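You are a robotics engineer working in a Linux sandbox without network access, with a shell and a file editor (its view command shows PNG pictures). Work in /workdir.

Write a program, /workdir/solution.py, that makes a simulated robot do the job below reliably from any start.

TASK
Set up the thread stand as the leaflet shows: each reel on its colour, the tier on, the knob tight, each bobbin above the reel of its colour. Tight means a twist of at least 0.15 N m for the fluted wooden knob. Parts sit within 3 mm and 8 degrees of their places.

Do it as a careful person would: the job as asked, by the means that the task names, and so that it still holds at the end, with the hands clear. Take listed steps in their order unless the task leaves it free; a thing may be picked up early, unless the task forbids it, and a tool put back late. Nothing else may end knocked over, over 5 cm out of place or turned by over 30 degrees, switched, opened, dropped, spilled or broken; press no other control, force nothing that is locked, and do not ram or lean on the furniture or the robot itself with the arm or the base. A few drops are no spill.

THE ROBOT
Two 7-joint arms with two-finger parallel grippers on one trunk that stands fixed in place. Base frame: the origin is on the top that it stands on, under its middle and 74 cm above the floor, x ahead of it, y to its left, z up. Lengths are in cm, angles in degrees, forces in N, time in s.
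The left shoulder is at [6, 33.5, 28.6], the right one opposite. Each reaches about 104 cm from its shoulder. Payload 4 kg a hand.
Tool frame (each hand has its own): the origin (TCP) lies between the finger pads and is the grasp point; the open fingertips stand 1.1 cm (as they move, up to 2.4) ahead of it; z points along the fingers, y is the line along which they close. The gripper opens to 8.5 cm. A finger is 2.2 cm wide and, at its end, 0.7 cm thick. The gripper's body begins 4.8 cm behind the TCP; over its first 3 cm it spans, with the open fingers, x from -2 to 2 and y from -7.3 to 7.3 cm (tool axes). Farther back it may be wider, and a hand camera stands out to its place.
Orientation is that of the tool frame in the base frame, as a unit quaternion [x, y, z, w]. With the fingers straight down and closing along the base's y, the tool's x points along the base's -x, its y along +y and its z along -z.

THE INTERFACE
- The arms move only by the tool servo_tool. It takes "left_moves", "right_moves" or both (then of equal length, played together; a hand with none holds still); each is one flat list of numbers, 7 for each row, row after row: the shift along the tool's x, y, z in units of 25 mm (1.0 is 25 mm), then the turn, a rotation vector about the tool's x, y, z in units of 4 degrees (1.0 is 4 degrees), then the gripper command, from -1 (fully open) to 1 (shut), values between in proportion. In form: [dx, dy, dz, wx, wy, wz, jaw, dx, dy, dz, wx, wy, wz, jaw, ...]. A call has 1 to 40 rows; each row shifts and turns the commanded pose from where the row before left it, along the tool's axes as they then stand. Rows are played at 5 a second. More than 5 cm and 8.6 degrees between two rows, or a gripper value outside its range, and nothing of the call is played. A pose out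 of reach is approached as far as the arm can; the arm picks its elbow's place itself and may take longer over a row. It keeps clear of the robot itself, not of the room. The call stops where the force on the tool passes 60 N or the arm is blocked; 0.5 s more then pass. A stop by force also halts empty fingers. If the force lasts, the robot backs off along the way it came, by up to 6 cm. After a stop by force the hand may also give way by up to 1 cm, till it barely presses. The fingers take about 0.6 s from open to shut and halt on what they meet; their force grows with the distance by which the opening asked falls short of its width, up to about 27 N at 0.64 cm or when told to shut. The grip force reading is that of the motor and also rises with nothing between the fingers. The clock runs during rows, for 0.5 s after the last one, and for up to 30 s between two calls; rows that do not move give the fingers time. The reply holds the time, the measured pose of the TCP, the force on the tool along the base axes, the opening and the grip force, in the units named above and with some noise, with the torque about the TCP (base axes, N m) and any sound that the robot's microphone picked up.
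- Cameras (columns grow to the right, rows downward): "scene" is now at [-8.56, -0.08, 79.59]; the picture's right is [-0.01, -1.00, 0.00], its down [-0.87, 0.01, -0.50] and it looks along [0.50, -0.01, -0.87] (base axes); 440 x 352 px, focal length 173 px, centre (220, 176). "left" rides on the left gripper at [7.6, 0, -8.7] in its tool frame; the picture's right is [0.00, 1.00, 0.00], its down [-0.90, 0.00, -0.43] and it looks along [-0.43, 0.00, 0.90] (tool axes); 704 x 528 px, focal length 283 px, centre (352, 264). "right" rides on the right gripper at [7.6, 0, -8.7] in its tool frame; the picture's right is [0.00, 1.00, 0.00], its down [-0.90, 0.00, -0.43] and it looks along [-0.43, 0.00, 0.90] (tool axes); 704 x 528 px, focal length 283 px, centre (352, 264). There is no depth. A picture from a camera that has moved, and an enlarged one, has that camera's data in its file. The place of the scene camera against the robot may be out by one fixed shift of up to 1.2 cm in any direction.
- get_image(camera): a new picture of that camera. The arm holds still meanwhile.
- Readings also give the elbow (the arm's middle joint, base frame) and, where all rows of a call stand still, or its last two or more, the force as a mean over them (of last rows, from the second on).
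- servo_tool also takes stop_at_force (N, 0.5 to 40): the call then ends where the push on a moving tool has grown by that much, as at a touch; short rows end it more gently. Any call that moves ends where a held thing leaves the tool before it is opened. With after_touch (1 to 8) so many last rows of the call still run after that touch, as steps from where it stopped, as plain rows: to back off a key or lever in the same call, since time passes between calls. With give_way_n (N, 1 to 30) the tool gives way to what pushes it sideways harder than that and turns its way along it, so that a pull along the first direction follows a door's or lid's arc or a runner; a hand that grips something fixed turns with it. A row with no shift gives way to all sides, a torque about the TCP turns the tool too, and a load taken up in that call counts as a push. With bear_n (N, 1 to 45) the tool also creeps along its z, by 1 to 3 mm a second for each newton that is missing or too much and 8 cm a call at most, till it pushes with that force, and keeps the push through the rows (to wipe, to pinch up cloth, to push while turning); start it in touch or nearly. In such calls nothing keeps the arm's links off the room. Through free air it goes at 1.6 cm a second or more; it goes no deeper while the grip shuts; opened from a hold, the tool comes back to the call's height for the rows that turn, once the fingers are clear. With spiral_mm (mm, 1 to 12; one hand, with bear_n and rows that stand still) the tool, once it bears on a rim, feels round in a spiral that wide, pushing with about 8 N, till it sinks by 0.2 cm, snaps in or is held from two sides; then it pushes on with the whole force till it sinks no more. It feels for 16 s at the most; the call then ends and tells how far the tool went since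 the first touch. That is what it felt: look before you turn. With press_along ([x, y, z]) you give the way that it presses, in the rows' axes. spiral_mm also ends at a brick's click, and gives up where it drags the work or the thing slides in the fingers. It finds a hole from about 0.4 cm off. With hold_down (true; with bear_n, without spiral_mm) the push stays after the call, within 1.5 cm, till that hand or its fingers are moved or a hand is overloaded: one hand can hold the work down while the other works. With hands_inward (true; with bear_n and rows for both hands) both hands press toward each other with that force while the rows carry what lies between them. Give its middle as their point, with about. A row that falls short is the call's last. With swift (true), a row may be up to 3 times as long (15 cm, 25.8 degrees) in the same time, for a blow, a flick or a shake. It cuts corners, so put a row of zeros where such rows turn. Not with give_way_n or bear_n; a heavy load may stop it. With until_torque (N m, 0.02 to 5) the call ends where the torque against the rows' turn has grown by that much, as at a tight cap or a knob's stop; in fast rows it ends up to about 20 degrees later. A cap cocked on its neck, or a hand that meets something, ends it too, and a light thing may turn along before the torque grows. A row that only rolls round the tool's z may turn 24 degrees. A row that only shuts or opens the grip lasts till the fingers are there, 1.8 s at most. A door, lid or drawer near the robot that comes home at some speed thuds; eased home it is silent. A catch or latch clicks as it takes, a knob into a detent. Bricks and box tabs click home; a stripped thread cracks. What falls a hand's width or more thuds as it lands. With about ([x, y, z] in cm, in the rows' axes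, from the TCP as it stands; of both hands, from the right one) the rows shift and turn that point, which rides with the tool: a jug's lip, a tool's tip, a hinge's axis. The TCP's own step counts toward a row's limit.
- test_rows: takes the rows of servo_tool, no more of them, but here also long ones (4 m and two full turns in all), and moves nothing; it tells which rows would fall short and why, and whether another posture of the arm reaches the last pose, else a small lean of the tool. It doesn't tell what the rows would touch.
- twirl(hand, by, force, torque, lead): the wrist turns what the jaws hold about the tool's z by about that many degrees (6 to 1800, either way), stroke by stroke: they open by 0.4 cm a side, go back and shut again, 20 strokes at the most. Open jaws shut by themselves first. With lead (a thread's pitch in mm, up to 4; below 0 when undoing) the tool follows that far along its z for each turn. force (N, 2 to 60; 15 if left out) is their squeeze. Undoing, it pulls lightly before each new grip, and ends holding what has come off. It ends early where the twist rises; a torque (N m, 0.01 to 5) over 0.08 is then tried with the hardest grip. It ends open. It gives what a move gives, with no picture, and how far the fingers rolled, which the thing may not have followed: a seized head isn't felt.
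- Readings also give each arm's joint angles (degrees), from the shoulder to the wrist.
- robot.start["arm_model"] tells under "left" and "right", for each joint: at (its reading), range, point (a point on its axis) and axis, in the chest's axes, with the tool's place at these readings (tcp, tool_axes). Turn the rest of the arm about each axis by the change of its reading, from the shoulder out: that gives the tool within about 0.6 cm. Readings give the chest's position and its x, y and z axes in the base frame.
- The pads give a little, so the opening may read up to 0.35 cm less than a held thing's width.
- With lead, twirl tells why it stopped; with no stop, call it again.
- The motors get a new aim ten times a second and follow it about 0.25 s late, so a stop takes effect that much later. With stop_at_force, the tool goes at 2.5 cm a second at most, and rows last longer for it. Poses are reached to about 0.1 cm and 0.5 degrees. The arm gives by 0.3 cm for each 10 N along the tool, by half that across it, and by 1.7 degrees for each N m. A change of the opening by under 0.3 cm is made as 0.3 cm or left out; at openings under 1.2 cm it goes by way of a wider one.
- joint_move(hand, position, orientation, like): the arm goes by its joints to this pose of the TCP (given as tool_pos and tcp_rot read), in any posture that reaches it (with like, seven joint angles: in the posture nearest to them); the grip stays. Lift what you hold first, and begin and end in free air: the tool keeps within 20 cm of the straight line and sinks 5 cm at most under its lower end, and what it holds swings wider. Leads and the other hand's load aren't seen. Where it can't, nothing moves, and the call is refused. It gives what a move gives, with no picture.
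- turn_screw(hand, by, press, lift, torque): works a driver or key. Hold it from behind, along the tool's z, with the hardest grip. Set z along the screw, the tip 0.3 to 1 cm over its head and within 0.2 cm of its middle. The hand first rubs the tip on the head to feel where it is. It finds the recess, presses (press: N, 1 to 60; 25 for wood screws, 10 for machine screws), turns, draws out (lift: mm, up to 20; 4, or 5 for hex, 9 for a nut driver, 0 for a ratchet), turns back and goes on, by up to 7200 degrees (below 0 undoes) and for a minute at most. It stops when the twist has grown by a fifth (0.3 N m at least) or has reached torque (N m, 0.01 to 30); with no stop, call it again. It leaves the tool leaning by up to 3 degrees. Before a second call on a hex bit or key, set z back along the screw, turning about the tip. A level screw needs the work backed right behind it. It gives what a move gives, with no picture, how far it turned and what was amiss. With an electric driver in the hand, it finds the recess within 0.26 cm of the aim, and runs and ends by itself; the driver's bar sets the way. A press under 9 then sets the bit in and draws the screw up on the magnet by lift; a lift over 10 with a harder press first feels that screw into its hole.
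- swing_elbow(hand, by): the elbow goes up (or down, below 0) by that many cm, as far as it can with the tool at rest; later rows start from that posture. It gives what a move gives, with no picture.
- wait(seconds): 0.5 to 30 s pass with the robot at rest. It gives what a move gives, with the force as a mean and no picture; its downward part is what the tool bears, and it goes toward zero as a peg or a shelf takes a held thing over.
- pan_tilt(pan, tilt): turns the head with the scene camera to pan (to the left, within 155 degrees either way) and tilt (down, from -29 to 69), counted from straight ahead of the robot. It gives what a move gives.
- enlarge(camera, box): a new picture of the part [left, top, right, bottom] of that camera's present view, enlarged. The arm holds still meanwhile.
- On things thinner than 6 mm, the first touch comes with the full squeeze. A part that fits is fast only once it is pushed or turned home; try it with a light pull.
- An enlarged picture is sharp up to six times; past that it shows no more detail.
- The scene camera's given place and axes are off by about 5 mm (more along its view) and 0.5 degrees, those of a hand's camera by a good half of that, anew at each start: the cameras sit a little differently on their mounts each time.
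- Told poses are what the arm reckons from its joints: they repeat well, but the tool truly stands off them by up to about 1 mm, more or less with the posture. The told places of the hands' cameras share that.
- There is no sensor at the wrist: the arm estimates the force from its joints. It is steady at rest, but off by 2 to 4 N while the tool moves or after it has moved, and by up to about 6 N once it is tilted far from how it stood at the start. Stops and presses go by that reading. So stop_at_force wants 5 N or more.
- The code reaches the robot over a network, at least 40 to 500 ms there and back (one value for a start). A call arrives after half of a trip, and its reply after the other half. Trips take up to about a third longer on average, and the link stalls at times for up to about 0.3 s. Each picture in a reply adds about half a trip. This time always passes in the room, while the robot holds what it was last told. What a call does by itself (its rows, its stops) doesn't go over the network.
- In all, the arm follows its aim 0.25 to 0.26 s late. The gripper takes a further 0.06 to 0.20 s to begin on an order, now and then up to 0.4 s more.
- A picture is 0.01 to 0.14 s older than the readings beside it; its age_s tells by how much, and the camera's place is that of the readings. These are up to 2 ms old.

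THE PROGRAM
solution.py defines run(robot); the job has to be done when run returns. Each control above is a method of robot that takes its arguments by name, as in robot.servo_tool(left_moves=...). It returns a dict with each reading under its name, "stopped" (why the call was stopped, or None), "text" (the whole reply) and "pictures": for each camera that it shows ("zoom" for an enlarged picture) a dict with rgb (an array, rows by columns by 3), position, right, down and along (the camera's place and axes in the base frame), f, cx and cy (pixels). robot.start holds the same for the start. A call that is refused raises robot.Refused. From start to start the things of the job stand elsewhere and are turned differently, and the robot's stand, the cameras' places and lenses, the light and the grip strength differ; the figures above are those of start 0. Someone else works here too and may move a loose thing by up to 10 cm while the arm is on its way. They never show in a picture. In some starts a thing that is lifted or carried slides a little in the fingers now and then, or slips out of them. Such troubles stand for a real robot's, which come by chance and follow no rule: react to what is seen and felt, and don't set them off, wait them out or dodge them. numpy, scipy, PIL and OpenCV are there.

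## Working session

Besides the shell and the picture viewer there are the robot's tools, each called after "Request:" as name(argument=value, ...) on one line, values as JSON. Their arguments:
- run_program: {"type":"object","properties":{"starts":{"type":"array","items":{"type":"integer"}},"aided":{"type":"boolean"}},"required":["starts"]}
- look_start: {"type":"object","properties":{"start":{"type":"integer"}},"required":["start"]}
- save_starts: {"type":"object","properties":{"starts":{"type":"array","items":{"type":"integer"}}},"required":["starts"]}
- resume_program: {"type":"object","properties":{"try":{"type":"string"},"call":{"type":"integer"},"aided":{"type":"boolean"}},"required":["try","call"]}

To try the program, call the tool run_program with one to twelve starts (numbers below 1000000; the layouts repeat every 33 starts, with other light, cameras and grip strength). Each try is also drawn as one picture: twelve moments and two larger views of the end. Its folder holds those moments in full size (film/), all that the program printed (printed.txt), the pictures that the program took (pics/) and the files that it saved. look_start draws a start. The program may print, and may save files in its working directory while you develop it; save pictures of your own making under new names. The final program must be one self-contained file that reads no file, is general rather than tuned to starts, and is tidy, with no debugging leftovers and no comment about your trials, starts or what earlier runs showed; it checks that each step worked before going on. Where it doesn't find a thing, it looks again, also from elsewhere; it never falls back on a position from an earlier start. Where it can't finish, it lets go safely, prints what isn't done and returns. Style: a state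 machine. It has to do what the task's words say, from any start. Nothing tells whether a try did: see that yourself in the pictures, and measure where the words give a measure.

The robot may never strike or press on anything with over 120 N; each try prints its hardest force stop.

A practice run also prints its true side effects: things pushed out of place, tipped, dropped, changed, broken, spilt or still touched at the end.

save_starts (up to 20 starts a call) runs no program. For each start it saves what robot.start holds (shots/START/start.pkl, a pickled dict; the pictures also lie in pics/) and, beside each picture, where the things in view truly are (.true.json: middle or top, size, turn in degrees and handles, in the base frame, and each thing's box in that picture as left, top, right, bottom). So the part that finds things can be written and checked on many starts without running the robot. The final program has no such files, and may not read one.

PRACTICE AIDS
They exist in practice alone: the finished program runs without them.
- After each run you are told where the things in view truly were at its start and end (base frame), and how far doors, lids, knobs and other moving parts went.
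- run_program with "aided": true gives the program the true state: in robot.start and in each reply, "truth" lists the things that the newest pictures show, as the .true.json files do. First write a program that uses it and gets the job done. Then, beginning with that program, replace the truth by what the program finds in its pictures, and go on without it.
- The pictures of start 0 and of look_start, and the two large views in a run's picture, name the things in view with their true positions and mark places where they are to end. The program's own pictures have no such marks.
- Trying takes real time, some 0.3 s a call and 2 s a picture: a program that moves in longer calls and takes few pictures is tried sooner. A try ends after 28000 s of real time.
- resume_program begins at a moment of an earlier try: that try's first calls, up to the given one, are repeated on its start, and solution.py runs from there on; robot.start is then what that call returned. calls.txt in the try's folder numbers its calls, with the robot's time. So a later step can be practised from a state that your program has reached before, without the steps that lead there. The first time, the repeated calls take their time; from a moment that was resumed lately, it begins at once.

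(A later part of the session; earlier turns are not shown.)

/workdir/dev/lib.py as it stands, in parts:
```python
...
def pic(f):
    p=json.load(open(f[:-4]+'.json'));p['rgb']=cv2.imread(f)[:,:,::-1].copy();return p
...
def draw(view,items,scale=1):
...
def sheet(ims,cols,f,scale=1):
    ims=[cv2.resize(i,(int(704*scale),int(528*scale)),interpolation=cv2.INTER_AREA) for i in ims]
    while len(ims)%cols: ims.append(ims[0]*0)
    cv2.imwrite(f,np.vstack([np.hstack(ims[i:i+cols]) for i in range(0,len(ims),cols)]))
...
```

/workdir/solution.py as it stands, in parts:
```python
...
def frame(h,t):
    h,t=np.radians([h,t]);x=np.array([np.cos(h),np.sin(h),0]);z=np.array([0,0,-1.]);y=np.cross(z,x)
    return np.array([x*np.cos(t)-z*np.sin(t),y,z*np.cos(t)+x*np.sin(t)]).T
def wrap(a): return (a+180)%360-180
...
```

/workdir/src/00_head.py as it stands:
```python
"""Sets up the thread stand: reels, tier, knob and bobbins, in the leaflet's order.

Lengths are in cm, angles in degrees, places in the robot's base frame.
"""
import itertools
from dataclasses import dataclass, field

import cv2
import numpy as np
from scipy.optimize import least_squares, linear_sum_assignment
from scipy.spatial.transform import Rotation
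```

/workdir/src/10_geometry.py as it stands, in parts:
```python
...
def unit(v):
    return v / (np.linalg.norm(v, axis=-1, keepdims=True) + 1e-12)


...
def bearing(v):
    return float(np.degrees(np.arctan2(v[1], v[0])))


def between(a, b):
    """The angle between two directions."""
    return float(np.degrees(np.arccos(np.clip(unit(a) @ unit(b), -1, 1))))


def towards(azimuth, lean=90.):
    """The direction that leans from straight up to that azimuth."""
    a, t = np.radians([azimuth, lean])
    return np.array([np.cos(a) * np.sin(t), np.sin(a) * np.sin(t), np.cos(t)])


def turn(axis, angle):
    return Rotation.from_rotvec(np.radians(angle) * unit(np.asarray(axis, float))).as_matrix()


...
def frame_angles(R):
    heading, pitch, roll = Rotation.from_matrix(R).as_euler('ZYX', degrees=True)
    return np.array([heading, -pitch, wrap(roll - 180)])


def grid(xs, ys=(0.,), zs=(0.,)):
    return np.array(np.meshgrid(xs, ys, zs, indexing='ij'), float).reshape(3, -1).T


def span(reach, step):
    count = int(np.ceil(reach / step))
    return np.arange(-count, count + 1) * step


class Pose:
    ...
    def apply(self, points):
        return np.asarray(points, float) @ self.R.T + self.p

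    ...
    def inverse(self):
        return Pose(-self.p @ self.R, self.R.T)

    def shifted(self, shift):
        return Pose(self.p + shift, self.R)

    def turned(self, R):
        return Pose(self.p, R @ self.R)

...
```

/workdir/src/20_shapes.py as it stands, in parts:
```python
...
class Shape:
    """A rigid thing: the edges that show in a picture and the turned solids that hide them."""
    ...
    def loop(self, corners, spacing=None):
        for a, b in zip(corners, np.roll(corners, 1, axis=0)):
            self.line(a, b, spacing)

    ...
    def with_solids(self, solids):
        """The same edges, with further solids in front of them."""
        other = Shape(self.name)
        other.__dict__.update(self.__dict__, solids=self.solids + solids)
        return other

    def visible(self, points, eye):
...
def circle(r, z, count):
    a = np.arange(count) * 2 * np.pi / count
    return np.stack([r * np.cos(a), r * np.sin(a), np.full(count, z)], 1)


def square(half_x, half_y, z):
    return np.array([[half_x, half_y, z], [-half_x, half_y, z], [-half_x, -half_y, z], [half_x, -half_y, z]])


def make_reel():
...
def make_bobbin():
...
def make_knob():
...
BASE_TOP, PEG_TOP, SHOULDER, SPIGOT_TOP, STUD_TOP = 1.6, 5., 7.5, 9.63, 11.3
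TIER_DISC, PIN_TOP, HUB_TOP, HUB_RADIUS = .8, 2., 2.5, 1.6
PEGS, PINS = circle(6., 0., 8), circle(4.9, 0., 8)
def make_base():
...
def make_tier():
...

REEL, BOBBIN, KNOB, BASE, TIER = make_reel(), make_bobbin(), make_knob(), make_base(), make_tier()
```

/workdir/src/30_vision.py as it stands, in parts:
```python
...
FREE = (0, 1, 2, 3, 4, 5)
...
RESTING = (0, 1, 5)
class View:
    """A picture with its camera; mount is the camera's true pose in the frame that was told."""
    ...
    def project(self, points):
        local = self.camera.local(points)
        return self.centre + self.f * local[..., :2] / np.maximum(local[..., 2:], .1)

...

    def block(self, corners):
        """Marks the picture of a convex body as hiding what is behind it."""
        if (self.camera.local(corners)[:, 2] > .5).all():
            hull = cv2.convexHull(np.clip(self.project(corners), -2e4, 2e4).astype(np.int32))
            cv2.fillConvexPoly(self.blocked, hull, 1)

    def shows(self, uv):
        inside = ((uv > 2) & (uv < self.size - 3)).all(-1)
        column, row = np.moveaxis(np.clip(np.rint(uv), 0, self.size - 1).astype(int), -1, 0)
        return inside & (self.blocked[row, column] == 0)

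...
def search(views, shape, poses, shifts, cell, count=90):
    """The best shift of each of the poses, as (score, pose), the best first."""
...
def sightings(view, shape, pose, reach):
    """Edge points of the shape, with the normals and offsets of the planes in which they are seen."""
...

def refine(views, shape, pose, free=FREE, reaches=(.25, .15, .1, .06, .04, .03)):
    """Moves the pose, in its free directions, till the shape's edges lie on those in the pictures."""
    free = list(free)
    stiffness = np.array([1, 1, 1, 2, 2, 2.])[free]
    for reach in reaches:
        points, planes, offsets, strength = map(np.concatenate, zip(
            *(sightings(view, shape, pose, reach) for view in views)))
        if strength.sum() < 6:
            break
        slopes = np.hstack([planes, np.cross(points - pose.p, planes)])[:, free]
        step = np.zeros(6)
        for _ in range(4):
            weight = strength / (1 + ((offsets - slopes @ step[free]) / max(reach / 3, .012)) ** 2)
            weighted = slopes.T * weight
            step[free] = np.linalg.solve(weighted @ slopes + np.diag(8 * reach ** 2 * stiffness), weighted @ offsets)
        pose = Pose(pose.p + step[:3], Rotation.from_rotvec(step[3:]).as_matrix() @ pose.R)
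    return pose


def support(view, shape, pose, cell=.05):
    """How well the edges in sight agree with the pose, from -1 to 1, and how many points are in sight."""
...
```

View /workdir/v/a.png

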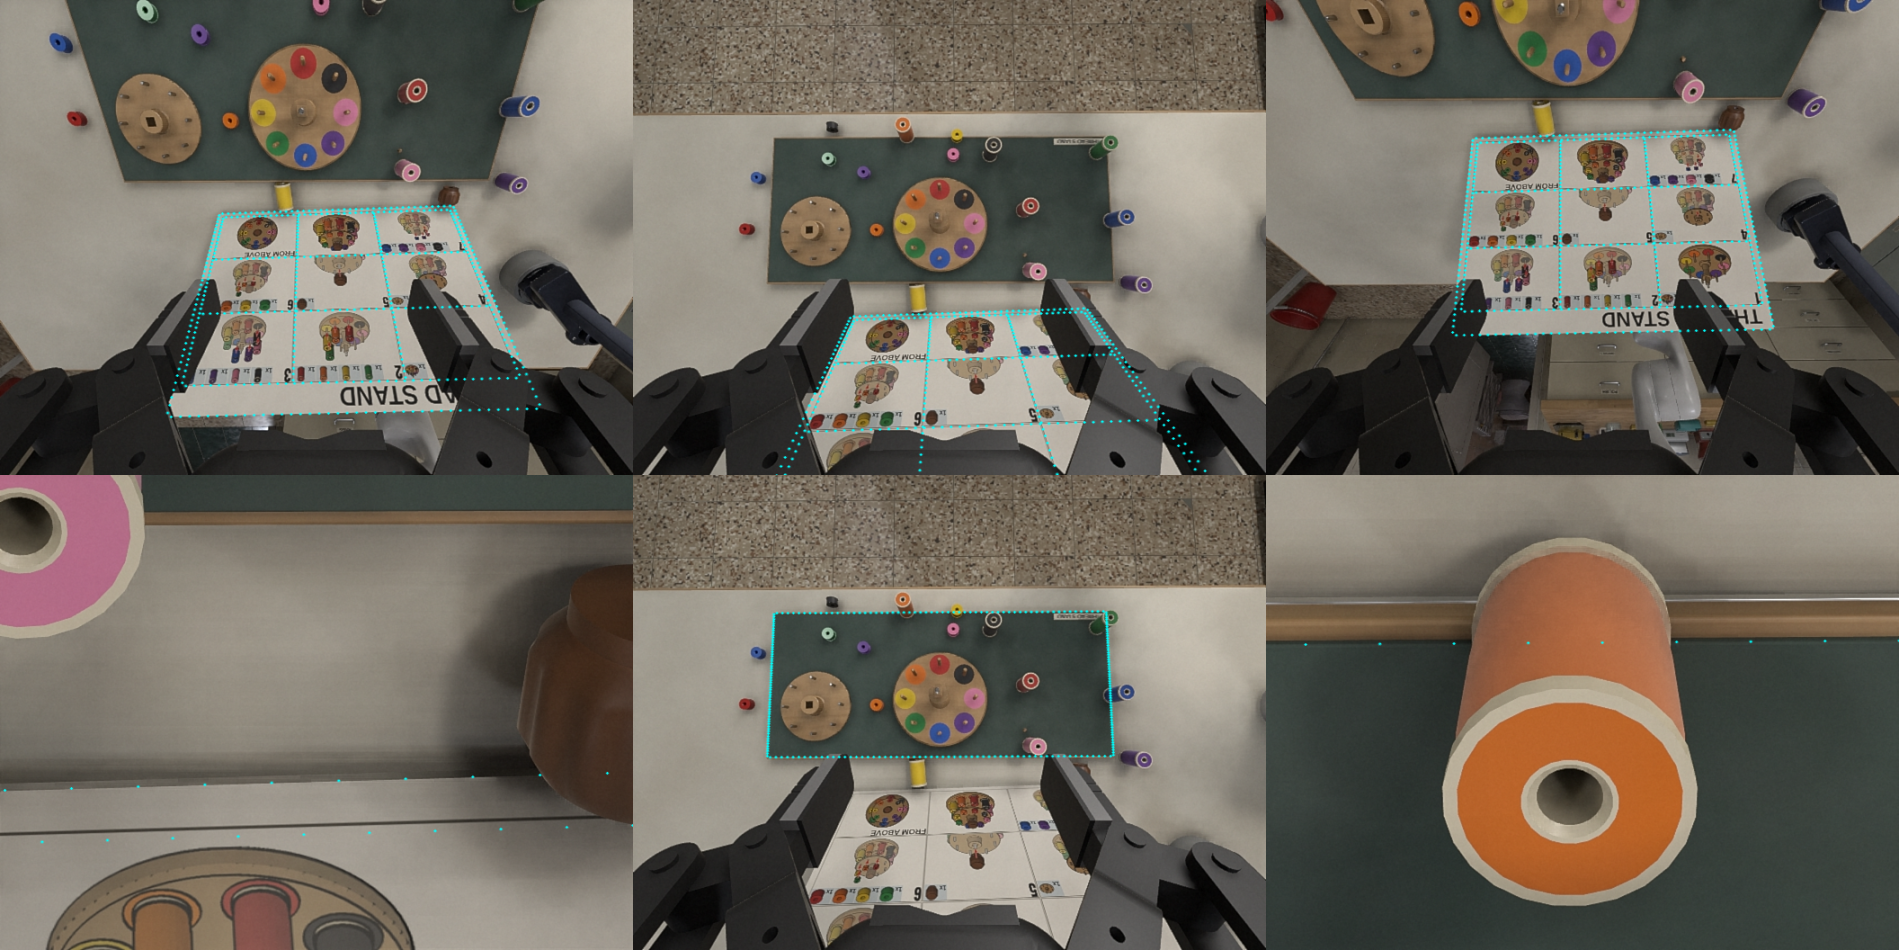

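```bash
cd /workdir; python - <<'E'
s=open('src/00_head.py').read()
s=s.replace('from scipy.optimize import least_squares, linear_sum_assignment','from scipy.optimize import linear_sum_assignment').replace('import itertools\n','import copy\nimport itertools\n')
open('src/00_head.py','w').write(s)
s=open('src/20_shapes.py').read()
s=s.replace('''        other = Shape(self.name)
        other.__dict__.update(self.__dict__, solids=self.solids + solids)
        return other
''','''        other = copy.copy(self)
        other.solids = self.solids + solids
        return other
''')
s=s.replace('''REEL, BOBBIN, KNOB, BASE, TIER = make_reel(), make_bobbin(), make_knob(), make_base(), make_tier()
''','''MAT_HALF, MAT_TOP = np.array([30.85, 13.4]), 1.1
SHEET_HALF, SHEET_FOOT, SHEET_LENGTH, SHEET_SLOPE = 21., .5, 30., towards(90, 30)


def make_mat():
    shape = Shape('mat')
    shape.loop(square(*(MAT_HALF - .19), MAT_TOP), .8)
    return shape


def on_sheet(x, up):
    return np.array([x, 0, SHEET_FOOT]) + up * SHEET_SLOPE


def make_leaflet():
    """The sheet leans back along its y; it shows by its outline and its grid of lines."""
    shape = Shape('leaflet', spacing=1.2)
    shape.loop([on_sheet(-SHEET_HALF, 0), on_sheet(SHEET_HALF, 0),
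                on_sheet(SHEET_HALF, SHEET_LENGTH), on_sheet(-SHEET_HALF, SHEET_LENGTH)], 2.4)
    for x in np.linspace(-20.15, 20.15, 4):
        shape.line(on_sheet(x, .8), on_sheet(x, 27))
    for up in np.linspace(.8, 27, 4):
        shape.line(on_sheet(-20.15, up), on_sheet(20.15, up))
    return shape


REEL, BOBBIN, KNOB, BASE, TIER = make_reel(), make_bobbin(), make_knob(), make_base(), make_tier()
MAT, LEAFLET = make_mat(), make_leaflet()
''')
open('src/20_shapes.py','w').write(s)
s=open('src/30_vision.py').read()
a=s.index('    def block(self');b=s.index('    def shows')
s=s[:a]+'''    def behind(self, bodies):
        """The same view without the parts that these convex bodies, given by their corners, cover."""
        view = copy.copy(self)
        view.blocked, view.cache = self.blocked.copy(), {}
        for corners in bodies:
            corners = corners[self.camera.local(corners)[:, 2] > 1]
            if len(corners) > 2:
                hull = cv2.convexHull(np.clip(self.project(corners), -2e4, 2e4).astype(np.int32))
                cv2.fillConvexPoly(view.blocked, hull, 1)
        return view

'''+s[b:]
s=s.replace('''def refine(views, shape, pose, free=FREE, reaches=(.25, .15, .1, .06, .04, .03)):
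    """Moves the pose, in its free directions, till the shape's edges lie on those in the pictures."""
    free = list(free)
    stiffness = np.array([1, 1, 1, 2, 2, 2.])[free]
    for reach in reaches:
        points, planes, offsets, strength = map(np.concatenate, zip(
            *(sightings(view, shape, pose, reach) for view in views)))
        if strength.sum() < 6:
            break
        slopes = np.hstack([planes, np.cross(points - pose.p, planes)])[:, free]
        step = np.zeros(6)
        for _ in range(4):
            weight = strength / (1 + ((offsets - slopes @ step[free]) / max(reach / 3, .012)) ** 2)
            weighted = slopes.T * weight
            step[free] = np.linalg.solve(weighted @ slopes + np.diag(8 * reach ** 2 * stiffness), weighted @ offsets)
        pose = Pose(pose.p + step[:3], Rotation.from_rotvec(step[3:]).as_matrix() @ pose.R)
    return pose
''','''def robust_step(slopes, offsets, strength, reach, stiffness):
    """The damped step that best explains the offsets, with little heed to the stray ones."""
    step = np.zeros(slopes.shape[1])
    for _ in range(4):
        weighted = slopes.T * strength / (1 + ((offsets - slopes @ step) / max(reach / 3, .012)) ** 2)
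        step = np.linalg.solve(weighted @ slopes + np.diag(8 * reach ** 2 * stiffness), weighted @ offsets)
    return step


def stepped(pose, step):
    return Pose(pose.p + step[:3], Rotation.from_rotvec(step[3:]).as_matrix() @ pose.R)


def refine(views, shape, pose, free=FREE, reaches=(.25, .15, .1, .06, .04, .03)):
    """Moves the pose, in its free directions, till the shape's edges lie on those in the pictures."""
    basis = np.eye(6)[:, list(free)]
    for reach in reaches:
        points, planes, offsets, strength = map(np.concatenate, zip(
            *(sightings(view, shape, pose, reach) for view in views)))
        if strength.sum() < 6:
            break
        slopes = np.hstack([planes, np.cross(points - pose.p, planes)]) @ basis
        pose = stepped(pose, basis @ robust_step(slopes, offsets, strength, reach, [1, 1, 1, 2, 2, 2] @ basis))
    return pose


def calibrate(views, base):
    """How a hand's camera sits on its mount, from several of its views of the base at rest."""
    mount, basis = Pose(), np.eye(6)[:, RESTING]
    for reach in .6, .4, .3, .2, .12, .08, .05, .04, .03, .03:
        rows = []
        for view in views:
            camera = view.camera = view.told @ mount
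            points, planes, offsets, strength = sightings(view, BASE, base, reach)
            rows.append((np.hstack([np.hstack([planes, np.cross(points - base.p, planes)]) @ basis,
                                    -planes @ view.told.R, -np.cross(points - camera.p, planes) @ view.told.R]),
                         offsets, strength))
        step = robust_step(*map(np.concatenate, zip(*rows)), reach, np.array([.1] * 3 + [1] * 3 + [2000] * 3))
        base, mount = stepped(base, basis @ step[:3]), stepped(mount, step[3:])
    for view in views:
        view.camera = view.told @ mount
    return mount, base
''')
open('src/30_vision.py','w').write(s)
E
cat > src/40_body.py <<'E'
# ---------------------------------------------------------- the robot's body

SHOULDERS = {'left': np.array([6, 33.5, 28.6]), 'right': np.array([6, -33.5, 28.6])}
UPPER_ARM, FOREARM, WRIST_TO_TCP = 42.07, 31.4, 30.95
FULL_OPENING, PAD_HALF_WIDTH = 8.5, 1.1


def tip_length(opening):
    """How far the fingertips stand ahead of the TCP."""
    return 2.42 - .0235 * (opening - 1.2) ** 2


def finger_boxes(opening):
    """Boxes (low corner, high corner) that make up the finger on the tool's +y side."""
    y, tip = opening / 2, tip_length(opening)
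    return [((-1.1, y, tip - 3.8), (1.1, y + .68, tip)),
            ((-1.1, y + .68, tip - 3.8), (1.1, y + 1.25, tip - .6)),
            ((-1.35, y, tip - 5.6), (1.35, y + 3.1, tip - 3.8)),
            ((-2., max(y - 1.5, 0), -8.), (2., max(y + 3.1, 6.4), tip - 5.4))]


def finger_bodies(tool, opening):
    """The fingers and the palm as convex bodies, a little larger than they are."""
    boxes = finger_boxes(opening) + [((-3., 0., -8.), (3., 4., -4.8))]
    return [tool.apply(grid(*zip(np.array(low) - .08, np.array(high) + .08)) * [1, side, 1])
            for low, high in boxes for side in (-1, 1)]


def box_surface(low, high, spacing):
    points = grid(*(np.linspace(a, b, int(np.ceil((b - a) / spacing)) + 1) for a, b in zip(low, high)))
    return points[(np.isclose(points, low) | np.isclose(points, high)).sum(1) > 1]


@functools.lru_cache(maxsize=None)
def hand_spheres(opening):
    """The hand up to the wrist as rows of x, y, z and radius, in the tool frame."""
    finger = np.vstack([box_surface(low, high, spacing)
                        for (low, high), spacing in zip(finger_boxes(opening), (.45, .55, .8, 1.3))])
    housings = np.vstack([box_surface((-5.3, -1.5, -11.5), (-3.2, 1.5, -8), 1.5),
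                          box_surface((6.4, -1.3, -11.3), (9.7, 1.3, -8), 1.5),
                          box_surface((3.7, -4.6, -17), (8, 4.6, -13), 2.4),
                          box_surface((-3, -3.7, -9), (3, 3.7, -5), 2.)])
    fingers = np.vstack([finger, finger * [1, -1, 1]])
    barrel = [(0, 0, -b, 4.3 if b < 24 else 5.2) for b in np.arange(10, 32, 2.6)]
    return np.vstack([np.column_stack([fingers, np.where(fingers[:, 2] > -1.6, 0, .2)]),
                      np.column_stack([housings, np.full(len(housings), .4)]), barrel])


def posture(side, tool):
    """The wrist, the raised elbow and the strain, which is 1 at the edge of easy reach."""
    shoulder, wrist = SHOULDERS[side], tool.p - WRIST_TO_TCP * tool.axis
    length, line = np.linalg.norm(wrist - shoulder), unit(wrist - shoulder)
    across = unit(np.cross(UP, line))
    along = min((UPPER_ARM ** 2 - FOREARM ** 2 + length ** 2) / (2 * length), UPPER_ARM)
    elbow = shoulder + along * line + np.sqrt(UPPER_ARM ** 2 - along ** 2) * np.cross(line, across)
    forearm = unit(wrist - elbow)
    hinge = unit(np.cross(forearm, tool.axis))
    bend, twist, roll = between(forearm, tool.axis), between(across, hinge), between(hinge, -tool.R[:, 1])
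    reach = np.linalg.norm((wrist - shoulder)[:2])
    strain = max((length - 50) / 22, (45 - reach) / 23, abs(bend - 62) / 48, twist / 105, roll / 135)
    return wrist, elbow, strain


def arm_spheres(side, wrist, elbow):
    """The arm's links; the elbow may swing to either side, which lowers them."""
    shoulder, share = SHOULDERS[side], np.linspace(0, 1, 8)[:, None]
    elbows = [shoulder + turn(wrist - shoulder, angle) @ (elbow - shoulder) for angle in (-40, 40)]
    points = np.vstack([end + share * (e - end) for e in elbows for end in (wrist, (shoulder + e) / 2)])
    return np.column_stack([points, np.full(len(points), 5.5)])
E
sed -i 's/^import copy$/import copy\nimport functools/' src/00_head.py
cat > src/45_scene.py <<'E'
# ----------------------------------------------------------------- the scene

COLOURS = ('green', 'yellow', 'orange', 'red', 'black', 'pink', 'purple', 'blue')


@dataclass(eq=False)
class Part:
    shape: Shape
    colour: str = ''
    pose: Pose = None
    fitted: bool = False

    @property
    def name(self):
        return f'{self.colour} {self.shape.name}'.strip()


class Obstacles:
    """Distances to the table, the mat, the leaflet and a set of cylinders, less a margin for each."""

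    def __init__(self, floor, mat, leaflet, cylinders):
        self.floor, self.mat, self.leaflet = floor, mat, leaflet
        ends = np.array([(a, b) for a, b, _ in cylinders])
        self.centres, self.axes = ends.mean(1), unit(ends[:, 1] - ends[:, 0])
        self.halves = np.linalg.norm(ends[:, 1] - ends[:, 0], axis=1) / 2
        self.radii = np.array([radius for _, _, radius in cylinders])

    def to_ground(self, points):
        distance = points[:, 2] - self.floor
        if self.mat is not None:
            local = self.mat.local(points)
            over = np.column_stack([abs(local[:, :2]) - MAT_HALF, local[:, 2] - MAT_TOP])
            distance = np.minimum(distance, np.linalg.norm(np.maximum(over, 0), axis=1) + np.minimum(over.max(1), 0))
        return distance - .1

    def to_things(self, points):
        along = points @ self.axes.T - (self.centres * self.axes).sum(1)
        squared = (points ** 2).sum(1)[:, None] - 2 * points @ self.centres.T + (self.centres ** 2).sum(1)
        out, up = np.sqrt(np.maximum(squared - along ** 2, 0)) - self.radii, abs(along) - self.halves
        distance = np.hypot(np.maximum(out, 0), np.maximum(up, 0)) + np.minimum(np.maximum(out, up), 0)
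        distance = distance.min(1) - .12
        if self.leaflet is not None:
            x, y, z = (self.leaflet.local(points) - on_sheet(0, 0)).T
            faces = [abs(x) - SHEET_HALF, z * SHEET_SLOPE[1] - y * SHEET_SLOPE[2], -y,
                     z - SHEET_LENGTH * SHEET_SLOPE[2], y - 22]
            distance = np.minimum(distance, np.max(faces, axis=0) - .3 - .03 * np.clip(z, 0, 26))
        return distance

    def clearance(self, spheres):
        points = spheres[:, :3]
        return float((np.minimum(self.to_ground(points), self.to_things(points)) - spheres[:, 3]).min())


class Scene:
    """What is known of the table top. Below floor, nothing is known to be free."""

    def __init__(self):
        self.floor = 28.
        self.mat = self.leaflet = self.base = self.peg = None
        self.patches = []
        self.tier, self.knob = Part(TIER), Part(KNOB)
        self.reels = [Part(REEL, colour) for colour in COLOURS]
        self.bobbins = [Part(BOBBIN, colour) for colour in COLOURS]
        self.parts = self.reels + [self.tier, self.knob] + self.bobbins

    def on_mat(self, point, margin=0.):
        return bool((abs(self.mat.local(point)[:2]) < MAT_HALF - margin).all())

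    def level(self, point):
        """The height of what a thing would rest on at that point."""
        if self.base is not None and np.linalg.norm((point - self.base.p)[:2]) < BASE.radius:
            return self.base.p[2] + BASE_TOP
        return MAT_TOP if self.on_mat(point) else 0.

    def seat(self, part):
        """Where the part belongs, in the base's frame."""
        if part.shape is TIER:
            return Pose((0, 0, SHOULDER))
        if part.shape is KNOB:
            return Pose((0, 0, SHOULDER + HUB_TOP - KNOB.bottom))
        index = self.patches.index(part.colour)
        if part.shape is REEL:
            return Pose(PEGS[index] + (BASE_TOP - REEL.bottom) * UP)
        return Pose(PINS[index] + (SHOULDER + TIER_DISC - BOBBIN.bottom) * UP)

    def pose_of(self, part):
        return self.base @ self.seat(part) if part.fitted else part.pose

    def cylinders(self, without=()):
        def stack(pose, *layers, at=np.zeros(3)):
            return [(pose.apply(at + low * UP), pose.apply(at + high * UP), radius) for radius, low, high in layers]

        found = stack(Pose(), (8, 0, 70))
        for shoulder in SHOULDERS.values():
            found += stack(Pose(shoulder * [1, 1, 0]), (7, 0, 20))
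        if self.peg is not None:
            found += stack(Pose(self.peg), (.4, 0, 1.1))
        if self.base is not None:
            found += stack(self.base, (BASE.radius, 0, BASE_TOP), (1.8, BASE_TOP, SHOULDER),
                           (.85, SHOULDER, SPIGOT_TOP), (.3, SPIGOT_TOP, STUD_TOP))
            for peg in PEGS:
                found += stack(self.base, (.3, BASE_TOP, PEG_TOP), at=peg)
        for part in self.parts:
            pose, shape = self.pose_of(part), part.shape
            if pose is None or part in without:
                continue
            if shape is TIER:
                found += stack(pose, (TIER.radius, 0, TIER_DISC), (HUB_RADIUS, TIER_DISC, HUB_TOP))
                for pin in PINS:
                    found += stack(pose, (.25, TIER_DISC, PIN_TOP), at=pin)
            else:
                found += stack(pose, (shape.radius, shape.bottom, shape.top))
        return found
E
cat > src/50_arm.py <<'E'
# ------------------------------------------------------------------ the arms

PARKING = {'left': Pose((34, 60, 41), frame(43)), 'right': Pose((34, -60, 41), frame(-43))}
ELBOW_UP = {'left': [-43, 10, 0, 80, 0, 90, 0], 'right': [43, 10, 0, 80, 0, 90, 0]}
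TOUCH_FORCE = 7.


class Trouble(Exception):
    """A step did not go as it should."""


class Arm:
    """One arm with its hand and camera. It keeps track of the pose that it was last told."""

    def __init__(self, robot, side):
        self.robot, self.side = robot, side
        self.reply = robot.start
        self.told = self.tool
        self.camera = self.tool.inverse() @ View(robot.start['pictures'][side]).told
        self.lens = View(robot.start['pictures'][side])
        self.mount = Pose()
        self.jaw = -1.
        self.parked = False

    def reading(self, name):
        return np.array(self.reply[f'{self.side}_{name}'], float)

    @property
    def tool(self):
        return Pose(self.reading('tool_pos'), Rotation.from_quat(self.reading('tcp_rot')).as_matrix())

    @property
    def opening(self):
        return float(self.reading('gripper_width'))

    def azimuth(self, point):
        return bearing(point - SHOULDERS[self.side])

    def cylinders(self):
        tool = self.tool
        wrist, elbow = tool.p - WRIST_TO_TCP * tool.axis, self.reading('elbow')
        return [(tool.p + 3 * tool.axis, wrist, 12), (wrist, elbow, 8), (elbow, SHOULDERS[self.side], 8)]

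    def call(self, control, **arguments):
        """Calls a control that moves the arm by itself."""
        self.reply = getattr(self.robot, control)(hand=self.side, **arguments)
        self.told, self.parked = self.tool, False

    def play(self, poses, **options):
        """Goes through the poses, a row each. Tells whether it was stopped."""
        self.parked = False
        for first in range(0, len(poses), 40):
            rows, travelled = [], 0.
            for pose in poses[first:first + 40]:
                step = self.told.inverse() @ pose
                rows += [*step.p / 2.5, *Rotation.from_matrix(step.R).as_rotvec(degrees=True) / 4, self.jaw]
                self.told, travelled = pose, travelled + np.linalg.norm(step.p)
            self.reply = self.robot.servo_tool(**{f'{self.side}_moves': [float(x) for x in rows]}, **options)
            if self.reply['stopped']:
                self.told = self.tool
                return True
            trust = 1. if options.get('bear_n') or self.told.gap(self.tool)[0] > .6 else min(.3 + travelled / 60, .8)
            self.told = blend(self.told, self.tool, trust)
        return False

    def move(self, goal, step=2., **options):
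        """Goes straight to the goal. Tells whether it was stopped."""
        distance, angle = self.told.gap(goal)
        count = int(np.ceil(max(distance / step, angle / 6, 1)))
        return self.play([blend(self.told, goal, (i + 1) / count) for i in range(count)], **options)

    def settle(self, goal, tolerance=.06, tries=4):
        """Goes to a goal nearby, and corrects what the joints' friction leaves."""
        for _ in range(tries):
            self.move(goal, 1.)
            if np.linalg.norm(self.tool.p - goal.p) < tolerance:
                break

    def set_opening(self, opening):
        jaw = float(np.clip(1 - 2 * opening / FULL_OPENING, -1, 1))
        if jaw != self.jaw:
            self.jaw = jaw
            self.play([self.told] * 2)

    def unfold(self):
        """From whatever posture it starts in, to the parking place with the elbow up."""
        goal = PARKING[self.side]
        self.move(Pose((*self.tool.p[:2], goal.p[2] + 1), self.tool.R), 4.)
        self.call('joint_move', position=goal.p.tolist(), like=ELBOW_UP[self.side],
                  orientation=Rotation.from_matrix(goal.R).as_quat().tolist())
        self.parked = True

    def look(self, points=None):
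        """A view that just takes in these points, or the camera's whole view."""
        if points is None:
            return View(self.robot.get_image(camera=self.side)['pictures'][self.side], self.mount)
        lens = self.lens
        lens.camera = self.tool @ self.camera @ self.mount
        uv = np.clip(lens.project(points), 0, lens.size)
        size = lens.size * np.clip((np.ptp(uv, axis=0) / lens.size).max(), 1 / 6, 1)
        corner = np.clip((uv.min(0) + uv.max(0) - size) / 2, 0, lens.size - size)
        reply = self.robot.enlarge(camera=self.side, box=[int(round(x)) for x in (*corner, *(corner + size))])
        return View(reply['pictures']['zoom'], self.mount)

    def past_fingers(self, view, bodies=()):
        return view.behind(finger_bodies(self.tool, self.opening) + list(bodies))


def blend(a, b, share):
    turning = Rotation.from_matrix(a.R.T @ b.R).as_rotvec()
    return Pose(a.p + share * (b.p - a.p), a.R @ Rotation.from_rotvec(share * turning).as_matrix())


def sweep(arm, start, goal, step, arc=False):
    """Poses from start to goal, on a line or on an arc about the shoulder, without winding up the wrist."""
    shoulder = SHOULDERS[arm.side]

    def coordinates(pose):
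        azimuth, (heading, tilt, roll) = arm.azimuth(pose.p), frame_angles(pose.R)
        return np.array([*pose.p, np.linalg.norm((pose.p - shoulder)[:2]), azimuth,
                         azimuth + wrap(heading - azimuth), tilt, roll])

    a, b = coordinates(start), coordinates(goal)
    length = np.linalg.norm(b[:3] - a[:3]) * (1.25 if arc else 1)
    count = int(np.ceil(max(length / step, np.abs(b[5:] - a[5:]).sum() / 7.5, 1)))
    poses = []
    for share in np.arange(1, count + 1) / count:
        x, y, z, reach, azimuth, *angles = a + share * (b - a)
        if arc:
            x, y, _ = shoulder + reach * towards(azimuth)
        poses.append(Pose((x, y, z), frame(*angles)))
    return poses


class Space:
    """Tells where an arm, with what it carries, can be and how it gets there."""

    def __init__(self, arm, scene, other_arm=None, without=()):
        self.arm = arm
        cylinders = scene.cylinders(without)
        if other_arm is not None:
            cylinders += other_arm.cylinders()
        self.obstacles = Obstacles(scene.floor, scene.mat, scene.leaflet, cylinders)

    def strain(self, tool):
        return posture(self.arm.side, tool)[2]

    def clearance(self, tool, opening, load=None):
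        """The least room round the hand, the arm and the load's points (tool frame)."""
        spheres = hand_spheres(round(opening, 1))
        if load is not None:
            spheres = np.vstack([spheres, np.column_stack([load, np.zeros(len(load))])])
        spheres = np.column_stack([tool.apply(spheres[:, :3]), spheres[:, 3]])
        wrist, elbow, _ = posture(self.arm.side, tool)
        return self.obstacles.clearance(np.vstack([spheres, arm_spheres(self.arm.side, wrist, elbow)]))

    def route(self, start, goal, opening, load=None, step=3.5):
        """Poses that go up, across and down at the lowest height that is clear, or None."""
        room = min(self.clearance(start, opening, load), self.clearance(goal, opening, load))
        strain = max(self.strain(start), self.strain(goal), 1.) + .06

        def clear(poses, needed):
            return all(self.strain(pose) <= strain and self.clearance(pose, opening, load) >= needed
                       for pose in poses)

        if clear(sweep(self.arm, start, goal, 1.), min(room - .05, 1.5) if start.gap(goal)[0] < 3 else 1.5):
            return sweep(self.arm, start, goal, step)
        low, high = sorted([start.p[2], goal.p[2]])
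        for z, arc in itertools.product(sorted([high, *np.arange(low + 1.5, 44, 2.5)]), (False, True)):
            over_start, over_goal = (Pose((*pose.p[:2], max(z, pose.p[2])), pose.R) for pose in (start, goal))
            legs = [(start, over_start, False), (over_start, over_goal, arc), (over_goal, goal, False)]
            if all(clear(sweep(self.arm, *legs[i][:2], 1.2, legs[i][2]), needed)
                   for i, needed in ((1, 1.2), (0, min(room, 0) - .1), (2, min(room, 0) - .1))):
                return [pose for a, b, on_arc in legs for pose in sweep(self.arm, a, b, step, on_arc) + [b]]
        return None
E
cat > src/55_finding.py <<'E'
# ------------------------------------------------------------ finding things


def find_mat_roughly(view):
    """The dark green rectangle in the head's view, as (contrast, pose)."""
    xs, ys = np.arange(-20., 130), np.arange(-100., 100)
    uv = view.project(grid(xs, ys, [MAT_TOP])).reshape(len(xs), len(ys), 2).astype(np.float32)
    tone = np.log(cv2.remap(view.rgb, uv[..., 0], uv[..., 1], cv2.INTER_LINEAR, borderValue=(110, 100, 90)) + 4)
    matlike = 3 * np.clip(tone[..., 1] - tone[..., 0], -.1, .3) - np.maximum(tone.mean(2), 3.8)
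    offsets, found = grid(span(40, 1), span(40, 1)), []
    for yaw in range(0, 180, 2):
        outside = (abs(offsets @ turn(UP, yaw))[:, :2] - MAT_HALF).max(1).reshape(81, 81)
        inner, outer = np.clip(.5 - outside, 0, 1) * (outside > -4), np.clip(.5 + outside, 0, 1) * (outside < 4)
        contrast = cv2.filter2D(matlike, -1, (inner / inner.sum() - outer / outer.sum()).astype(np.float32))
        i, j = np.unravel_index(contrast.argmax(), contrast.shape)
        found.append((float(contrast[i, j]), Pose((xs[i], ys[j], 0), turn(UP, yaw))))
    return max(found, key=lambda entry: entry[0])


def locate(views, shape, poses, shifts, cell, free=RESTING, count=90, keep=1):
    """The pose that suits the pictures best, starting from these, as (support, pose)."""
    found = []
    reaches = [reach for reach in (.9, .6, .4, .25, .15, .1, .06, .04, .03) if reach < 2 * cell][:6]
    for _, pose in search(views, shape, poses, shifts, cell, count)[:keep]:
        pose = refine(views, shape, pose, free, reaches)
        scores, counts = np.array([support(view, shape, pose) for view in views]).T
        found.append((float(scores @ counts / max(counts.sum(), 1)), pose))
    return max(found, key=lambda entry: entry[0])


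def find_mat(views, rough):
    poses = [rough.turned(turn(UP, yaw)) for yaw in span(4, .7)]
    return locate(views, MAT, poses, grid(span(4, .3), span(4, .3)), .3, count=150)


def find_leaflet(views, mat):
    """It stands beside one of the mat's long sides and faces it."""
    poses = [mat @ Pose(R=turn(UP, side)) @ Pose((0, MAT_HALF[1] + 8, 0), turn(UP, yaw))
             for side in (0, 180) for yaw in span(27, 1.5)]
    shifts = grid(span(16, .5), span(9, .4)) @ mat.R.T
    return locate(views, LEAFLET, poses, shifts, .25, count=120, keep=3)


def find_disc(views, shape, near, shifts, cell=.3):
    """The base or the tier, standing level, but for a multiple of 45 degrees."""
    poses = [near.turned(turn(UP, yaw)) for yaw in np.arange(-22.5, 22.5, 15 * cell)]
    return locate(views, shape, poses, shifts, cell, count=160, keep=2)
E
cat > dev/build.py <<'E'
import glob,sys
extra=sys.argv[1:]
s='\n\n'.join(open(f).read() for f in sorted(glob.glob('/workdir/src/*.py'))+extra)
open('/workdir/solution.py','w').write(s)
compile(s,'solution.py','exec');print(len(s.splitlines()),'lines')
E
cat > /tmp/k.py <<'E'
exec(open('/workdir/dev/lib.py').read())
ims=[]
for s in(0,1,2,3,5,6,8,10,16,17,18,27):
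    d=f'runs/008_start{s}/pics/'
    t=time.time()
    c,m=find_mat_roughly(View(pic(sorted(glob.glob(d+'*_scene.png'))[-1])))
    fs=[f for f in sorted(glob.glob(d+'*_left.png')+glob.glob(d+'*_right.png')) if '000_' not in f]
    V=[View(pic(f)) for f in fs]
    for v in V: v.blocked[305:,:250]=1;v.blocked[305:,450:]=1;v.blocked[470:]=1
    t1=time.time();sm,m=find_mat(V,m);t2=time.time();sl,l=find_leaflet(V,m);t3=time.time()
    sb,b=find_disc(V,BASE,m.shifted(UP*1.1),grid(span(26,.35),span(10,.35))@m.R.T);t4=time.time()
    st,ti=find_disc(V,TIER,m.shifted(UP*1.1),grid(span(28,.35),span(10,.35))@m.R.T)
    print(s,'%.2f mat %.2f leaf %.2f base %.2f tier %.2f'%(c,sm,sl,sb,st),m.p[:2],round(m.yaw,1),m.local(l.p)[:2],round(wrap(l.yaw-m.yaw),1),b.p[:2],ti.p[:2],np.round(np.diff([t,t1,t2,t3,t4]),1))
    ims.append(draw(V[1],[(MAT,m),(LEAFLET,l),(BASE,b),(TIER,ti)]))
sheet(ims,4,'v/a.png',.68)
E
time python /tmp/k.py
```

```text
0 0.95 mat 0.64 leaf 0.65 base 0.80 tier 0.52 [54.467  8.681] 44.8 [-5.635 19.021] 2.1 [52.093 10.537] [67.124 27.221] [0.2 0.2 0.9 0.5]
1 0.98 mat 0.71 leaf 0.61 base 0.70 tier 0.46 [52.223  3.558] 89.9 [-1.476 21.161] -4.3 [49.167  3.573] [44.911 26.658] [0.2 0.2 1.1 0.6]
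2 0.95 mat 0.81 leaf 0.64 base 0.80 tier 0.63 [52.345 -6.087] 89.7 [ 3.094 20.633] -5.2 [49.349 -6.021] [46.555 14.67 ] [0.2 0.2 1.  0.5]
3 1.00 mat 0.81 leaf 0.72 base 0.75 tier 0.62 [52.365  9.085] 90.0 [-5.647 18.886] 4.0 [52.055  8.081] [46.56 29.57] [0.2 0.2 0.9 0.5]
5 0.91 mat 0.69 leaf 0.70 base 0.88 tier 0.68 [54.189  8.657] 45.2 [ 0.99 21.25] -4.2 [49.831 10.148] [64.548 27.284] [0.2 0.2 0.9 0.5]
6 1.00 mat 0.75 leaf 0.65 base 0.64 tier 0.69 [53.895  8.207] 44.3 [ 3.779 21.875] 1.2 [51.552 10.246] [66.384 19.083] [0.2 0.2 0.9 0.5]
8 0.91 mat 0.73 leaf 0.59 base 0.71 tier 0.61 [52.691  9.226] 89.6 [-7.242 22.216] 0.7 [49.656  9.01 ] [44.844 31.033] [0.2 0.2 1.  0.5]
10 0.90 mat 0.65 leaf 0.30 base 0.53 tier 0.52 [52.269 -5.888] 89.4 [ 1.157 13.362] 0.5 [49.406 -6.321] [43.583 18.554] [0.2 0.2 1.  0.5]
16 0.94 mat 0.69 leaf 0.46 base 0.52 tier 0.41 [52.173  8.672] 90.0 [-6.347 21.551] -3.9 [49.211  8.739] [43.323 30.391] [0.2 0.2 1.  0.5]
17 1.00 mat 0.86 leaf 0.59 base 0.75 tier 0.44 [48.136 -2.685] 135.1 [ 8.08  18.754] 2.2 [46.093 -4.823] [29.437  7.777] [0.2 0.2 1.  0.6]
18 0.96 mat 0.86 leaf 0.79 base 0.85 tier 0.74 [ 63.75  -22.674] 0.2 [ 2.152 22.34 ] -6.6 [ 63.656 -18.557] [ 83.613 -14.38 ] [0.2 0.2 1.  0.6]
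27 0.89 mat 0.79 leaf 0.64 base 0.77 tier 0.62 [ 63.891 -22.251] -0.1 [ 3.022 23.59 ] 16.4 [ 63.864 -19.299] [ 85.561 -15.662] [0.2 0.2 1.  0.6]
real	0m30.215s
user	0m57.133s
sys	0m0.308s
```

View /workdir/v/a.png

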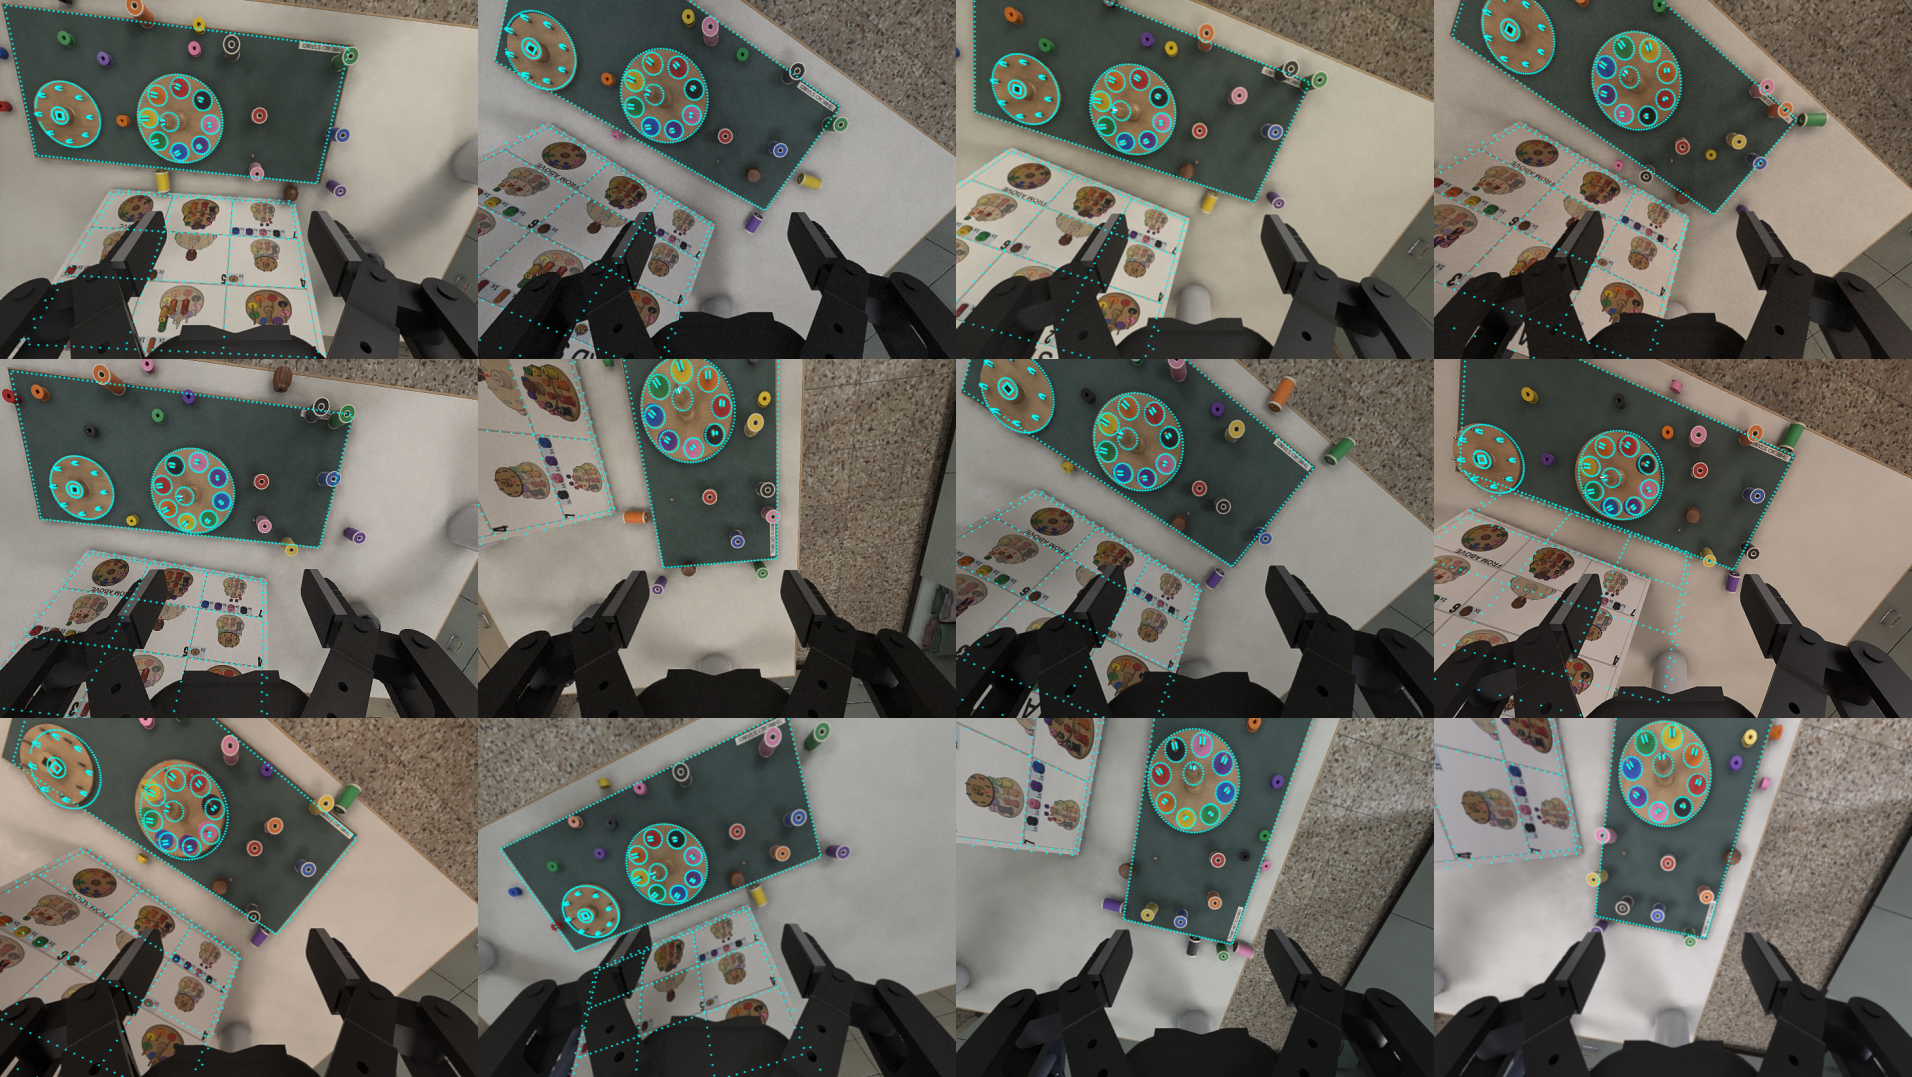

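```bash
cd /workdir; python - <<'E'
s=open('src/55_finding.py').read()
s=s.replace("Pose((0, MAT_HALF[1] + 8, 0), turn(UP, yaw))","Pose((0, MAT_HALF[1] + 9.5, 0), turn(UP, yaw))").replace("span(9, .4)","span(7, .35)")
open('src/55_finding.py','w').write(s)
E
cat > src/70_job.py <<'E'
# ------------------------------------------------------------------- the job

CLEAR_SIGHT = towards(180, 8)


class Job:
    def __init__(self, robot):
        self.robot = robot
        self.arms = [Arm(robot, 'left'), Arm(robot, 'right')]
        self.scene = Scene()

    def other(self, arm):
        return self.arms[1 - self.arms.index(arm)]

    def space(self, arm, without=()):
        return Space(arm, self.scene, self.other(arm), without)

    def park(self, arm):
        if not arm.parked:
            route = Space(arm, self.scene).route(arm.told, PARKING[arm.side], arm.opening, step=4.5)
            if route is None or arm.play(route):
                raise Trouble(f'the {arm.side} arm did not get to its parking place')
            arm.parked = True

    def travel(self, arm, goal):
        self.park(self.other(arm))
        route = self.space(arm).route(arm.told, goal, arm.opening, step=4.5)
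        if route is None:
            raise Trouble('no way')
        if arm.play(route) or arm.tool.gap(goal)[0] > 1.5:
            raise Trouble('did not arrive')

    def aim(self, arms, target, distance, heading=None, lean=0.):
        """Brings a camera to where it has the target in clear sight; heading counts from the arm's azimuth."""
        options = []
        for arm, offset, slant, stretch in itertools.product(
                arms, span(90, 22.5), (0, 12, -12, 25, -25, 38, 50), (1, 1.15, 1.3, 1.5)):
            R = frame(arm.azimuth(target) + offset, slant + 8)
            tool = Pose(target - R @ (stretch * distance * CLEAR_SIGHT + arm.camera.p), R)
            strain = posture(arm.side, tool)[2]
            cost = abs(slant - lean) / 12 + 4 * stretch + 2 * max(strain, .6) + .6 * arm.parked
            cost += tool.gap(arm.told)[1] / 90 if heading is None else abs(offset - heading) / 22
            if strain < 1:
                options.append((cost, arm, tool))
        for _, arm, tool in sorted(options, key=lambda option: option[0]):
            space = Space(arm, self.scene)
            if space.clearance(tool, arm.opening) > 1.5 and space.route(arm.told, tool, arm.opening):
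                self.travel(arm, tool)
                return arm
        raise Trouble('no viewpoint')

    def survey(self):
        scene = self.scene
        for arm in self.arms:
            arm.unfold()
        contrast, mat = find_mat_roughly(View(self.robot.get_image(camera='scene')['pictures']['scene']))
        wide = []
        for arm in self.arms:
            self.aim([arm], mat.p, 42, -70)
            view = arm.past_fingers(arm.look())
            score, base = find_disc([view], BASE, mat.shifted(MAT_TOP * UP), grid(span(26, .35), span(12, .35)) @ mat.R.T)
            close, overall = [], [view]
            for heading, lean in (-70, 0), (0, 25), (70, -12):
                self.aim([arm], base.p + 2 * UP, 40, heading, lean)
                close.append(arm.past_fingers(arm.look(base.apply(np.vstack([circle(10, z, 8) for z in (0, 4)])))))
                if heading > -70:
                    overall.append(arm.past_fingers(arm.look()))
            arm.mount, base = calibrate(close, base)
            print(arm.side, round(score, 2), base.p, base.yaw, arm.mount.p, Rotation.from_matrix(arm.mount.R).as_rotvec(degrees=True),
                  [round(support(v, BASE, base)[0], 2) for v in close])
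            for view in overall:
                view.camera = view.told @ arm.mount
            wide += overall
        scene.base = base
        a, scene.mat = find_mat(wide, mat)
        b, scene.leaflet = find_leaflet(wide, scene.mat)
        c, scene.tier.pose = find_disc(wide, TIER, scene.mat.shifted(MAT_TOP * UP), grid(span(30, .35), span(12, .35)) @ scene.mat.R.T)
        print(a, b, c)
        scene.floor = 6
        tiles = []
        spots = sorted((scene.mat.apply([u, v, 0]) for u in (-33, -11, 11, 33) for v in (-10, 10)), key=lambda p: p[1])
        for spot in spots:
            arm = self.aim(self.arms, spot, 40)
            view = arm.past_fingers(arm.look(spot + circle(15.5, 1, 12)))
            tiles.append(view)
        import pickle
        for v in tiles + close:
            v.cache = {}; v.tone = None; v.rgb = v.rgb.astype(np.uint8)
        pickle.dump(dict(tiles=[dict(v.__dict__, told=None, camera=(v.camera.p, v.camera.R)) for v in tiles + close],
                         poses={k: (p.p, p.R) for k, p in dict(mat=scene.mat, leaflet=scene.leaflet, base=scene.base, tier=scene.tier.pose).items()}), open('survey.pkl', 'wb'))


def run(robot):
    np.set_printoptions(precision=2, suppress=True)
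    Job(robot).survey()
E
python dev/build.py
```

```text
1013 lines
```

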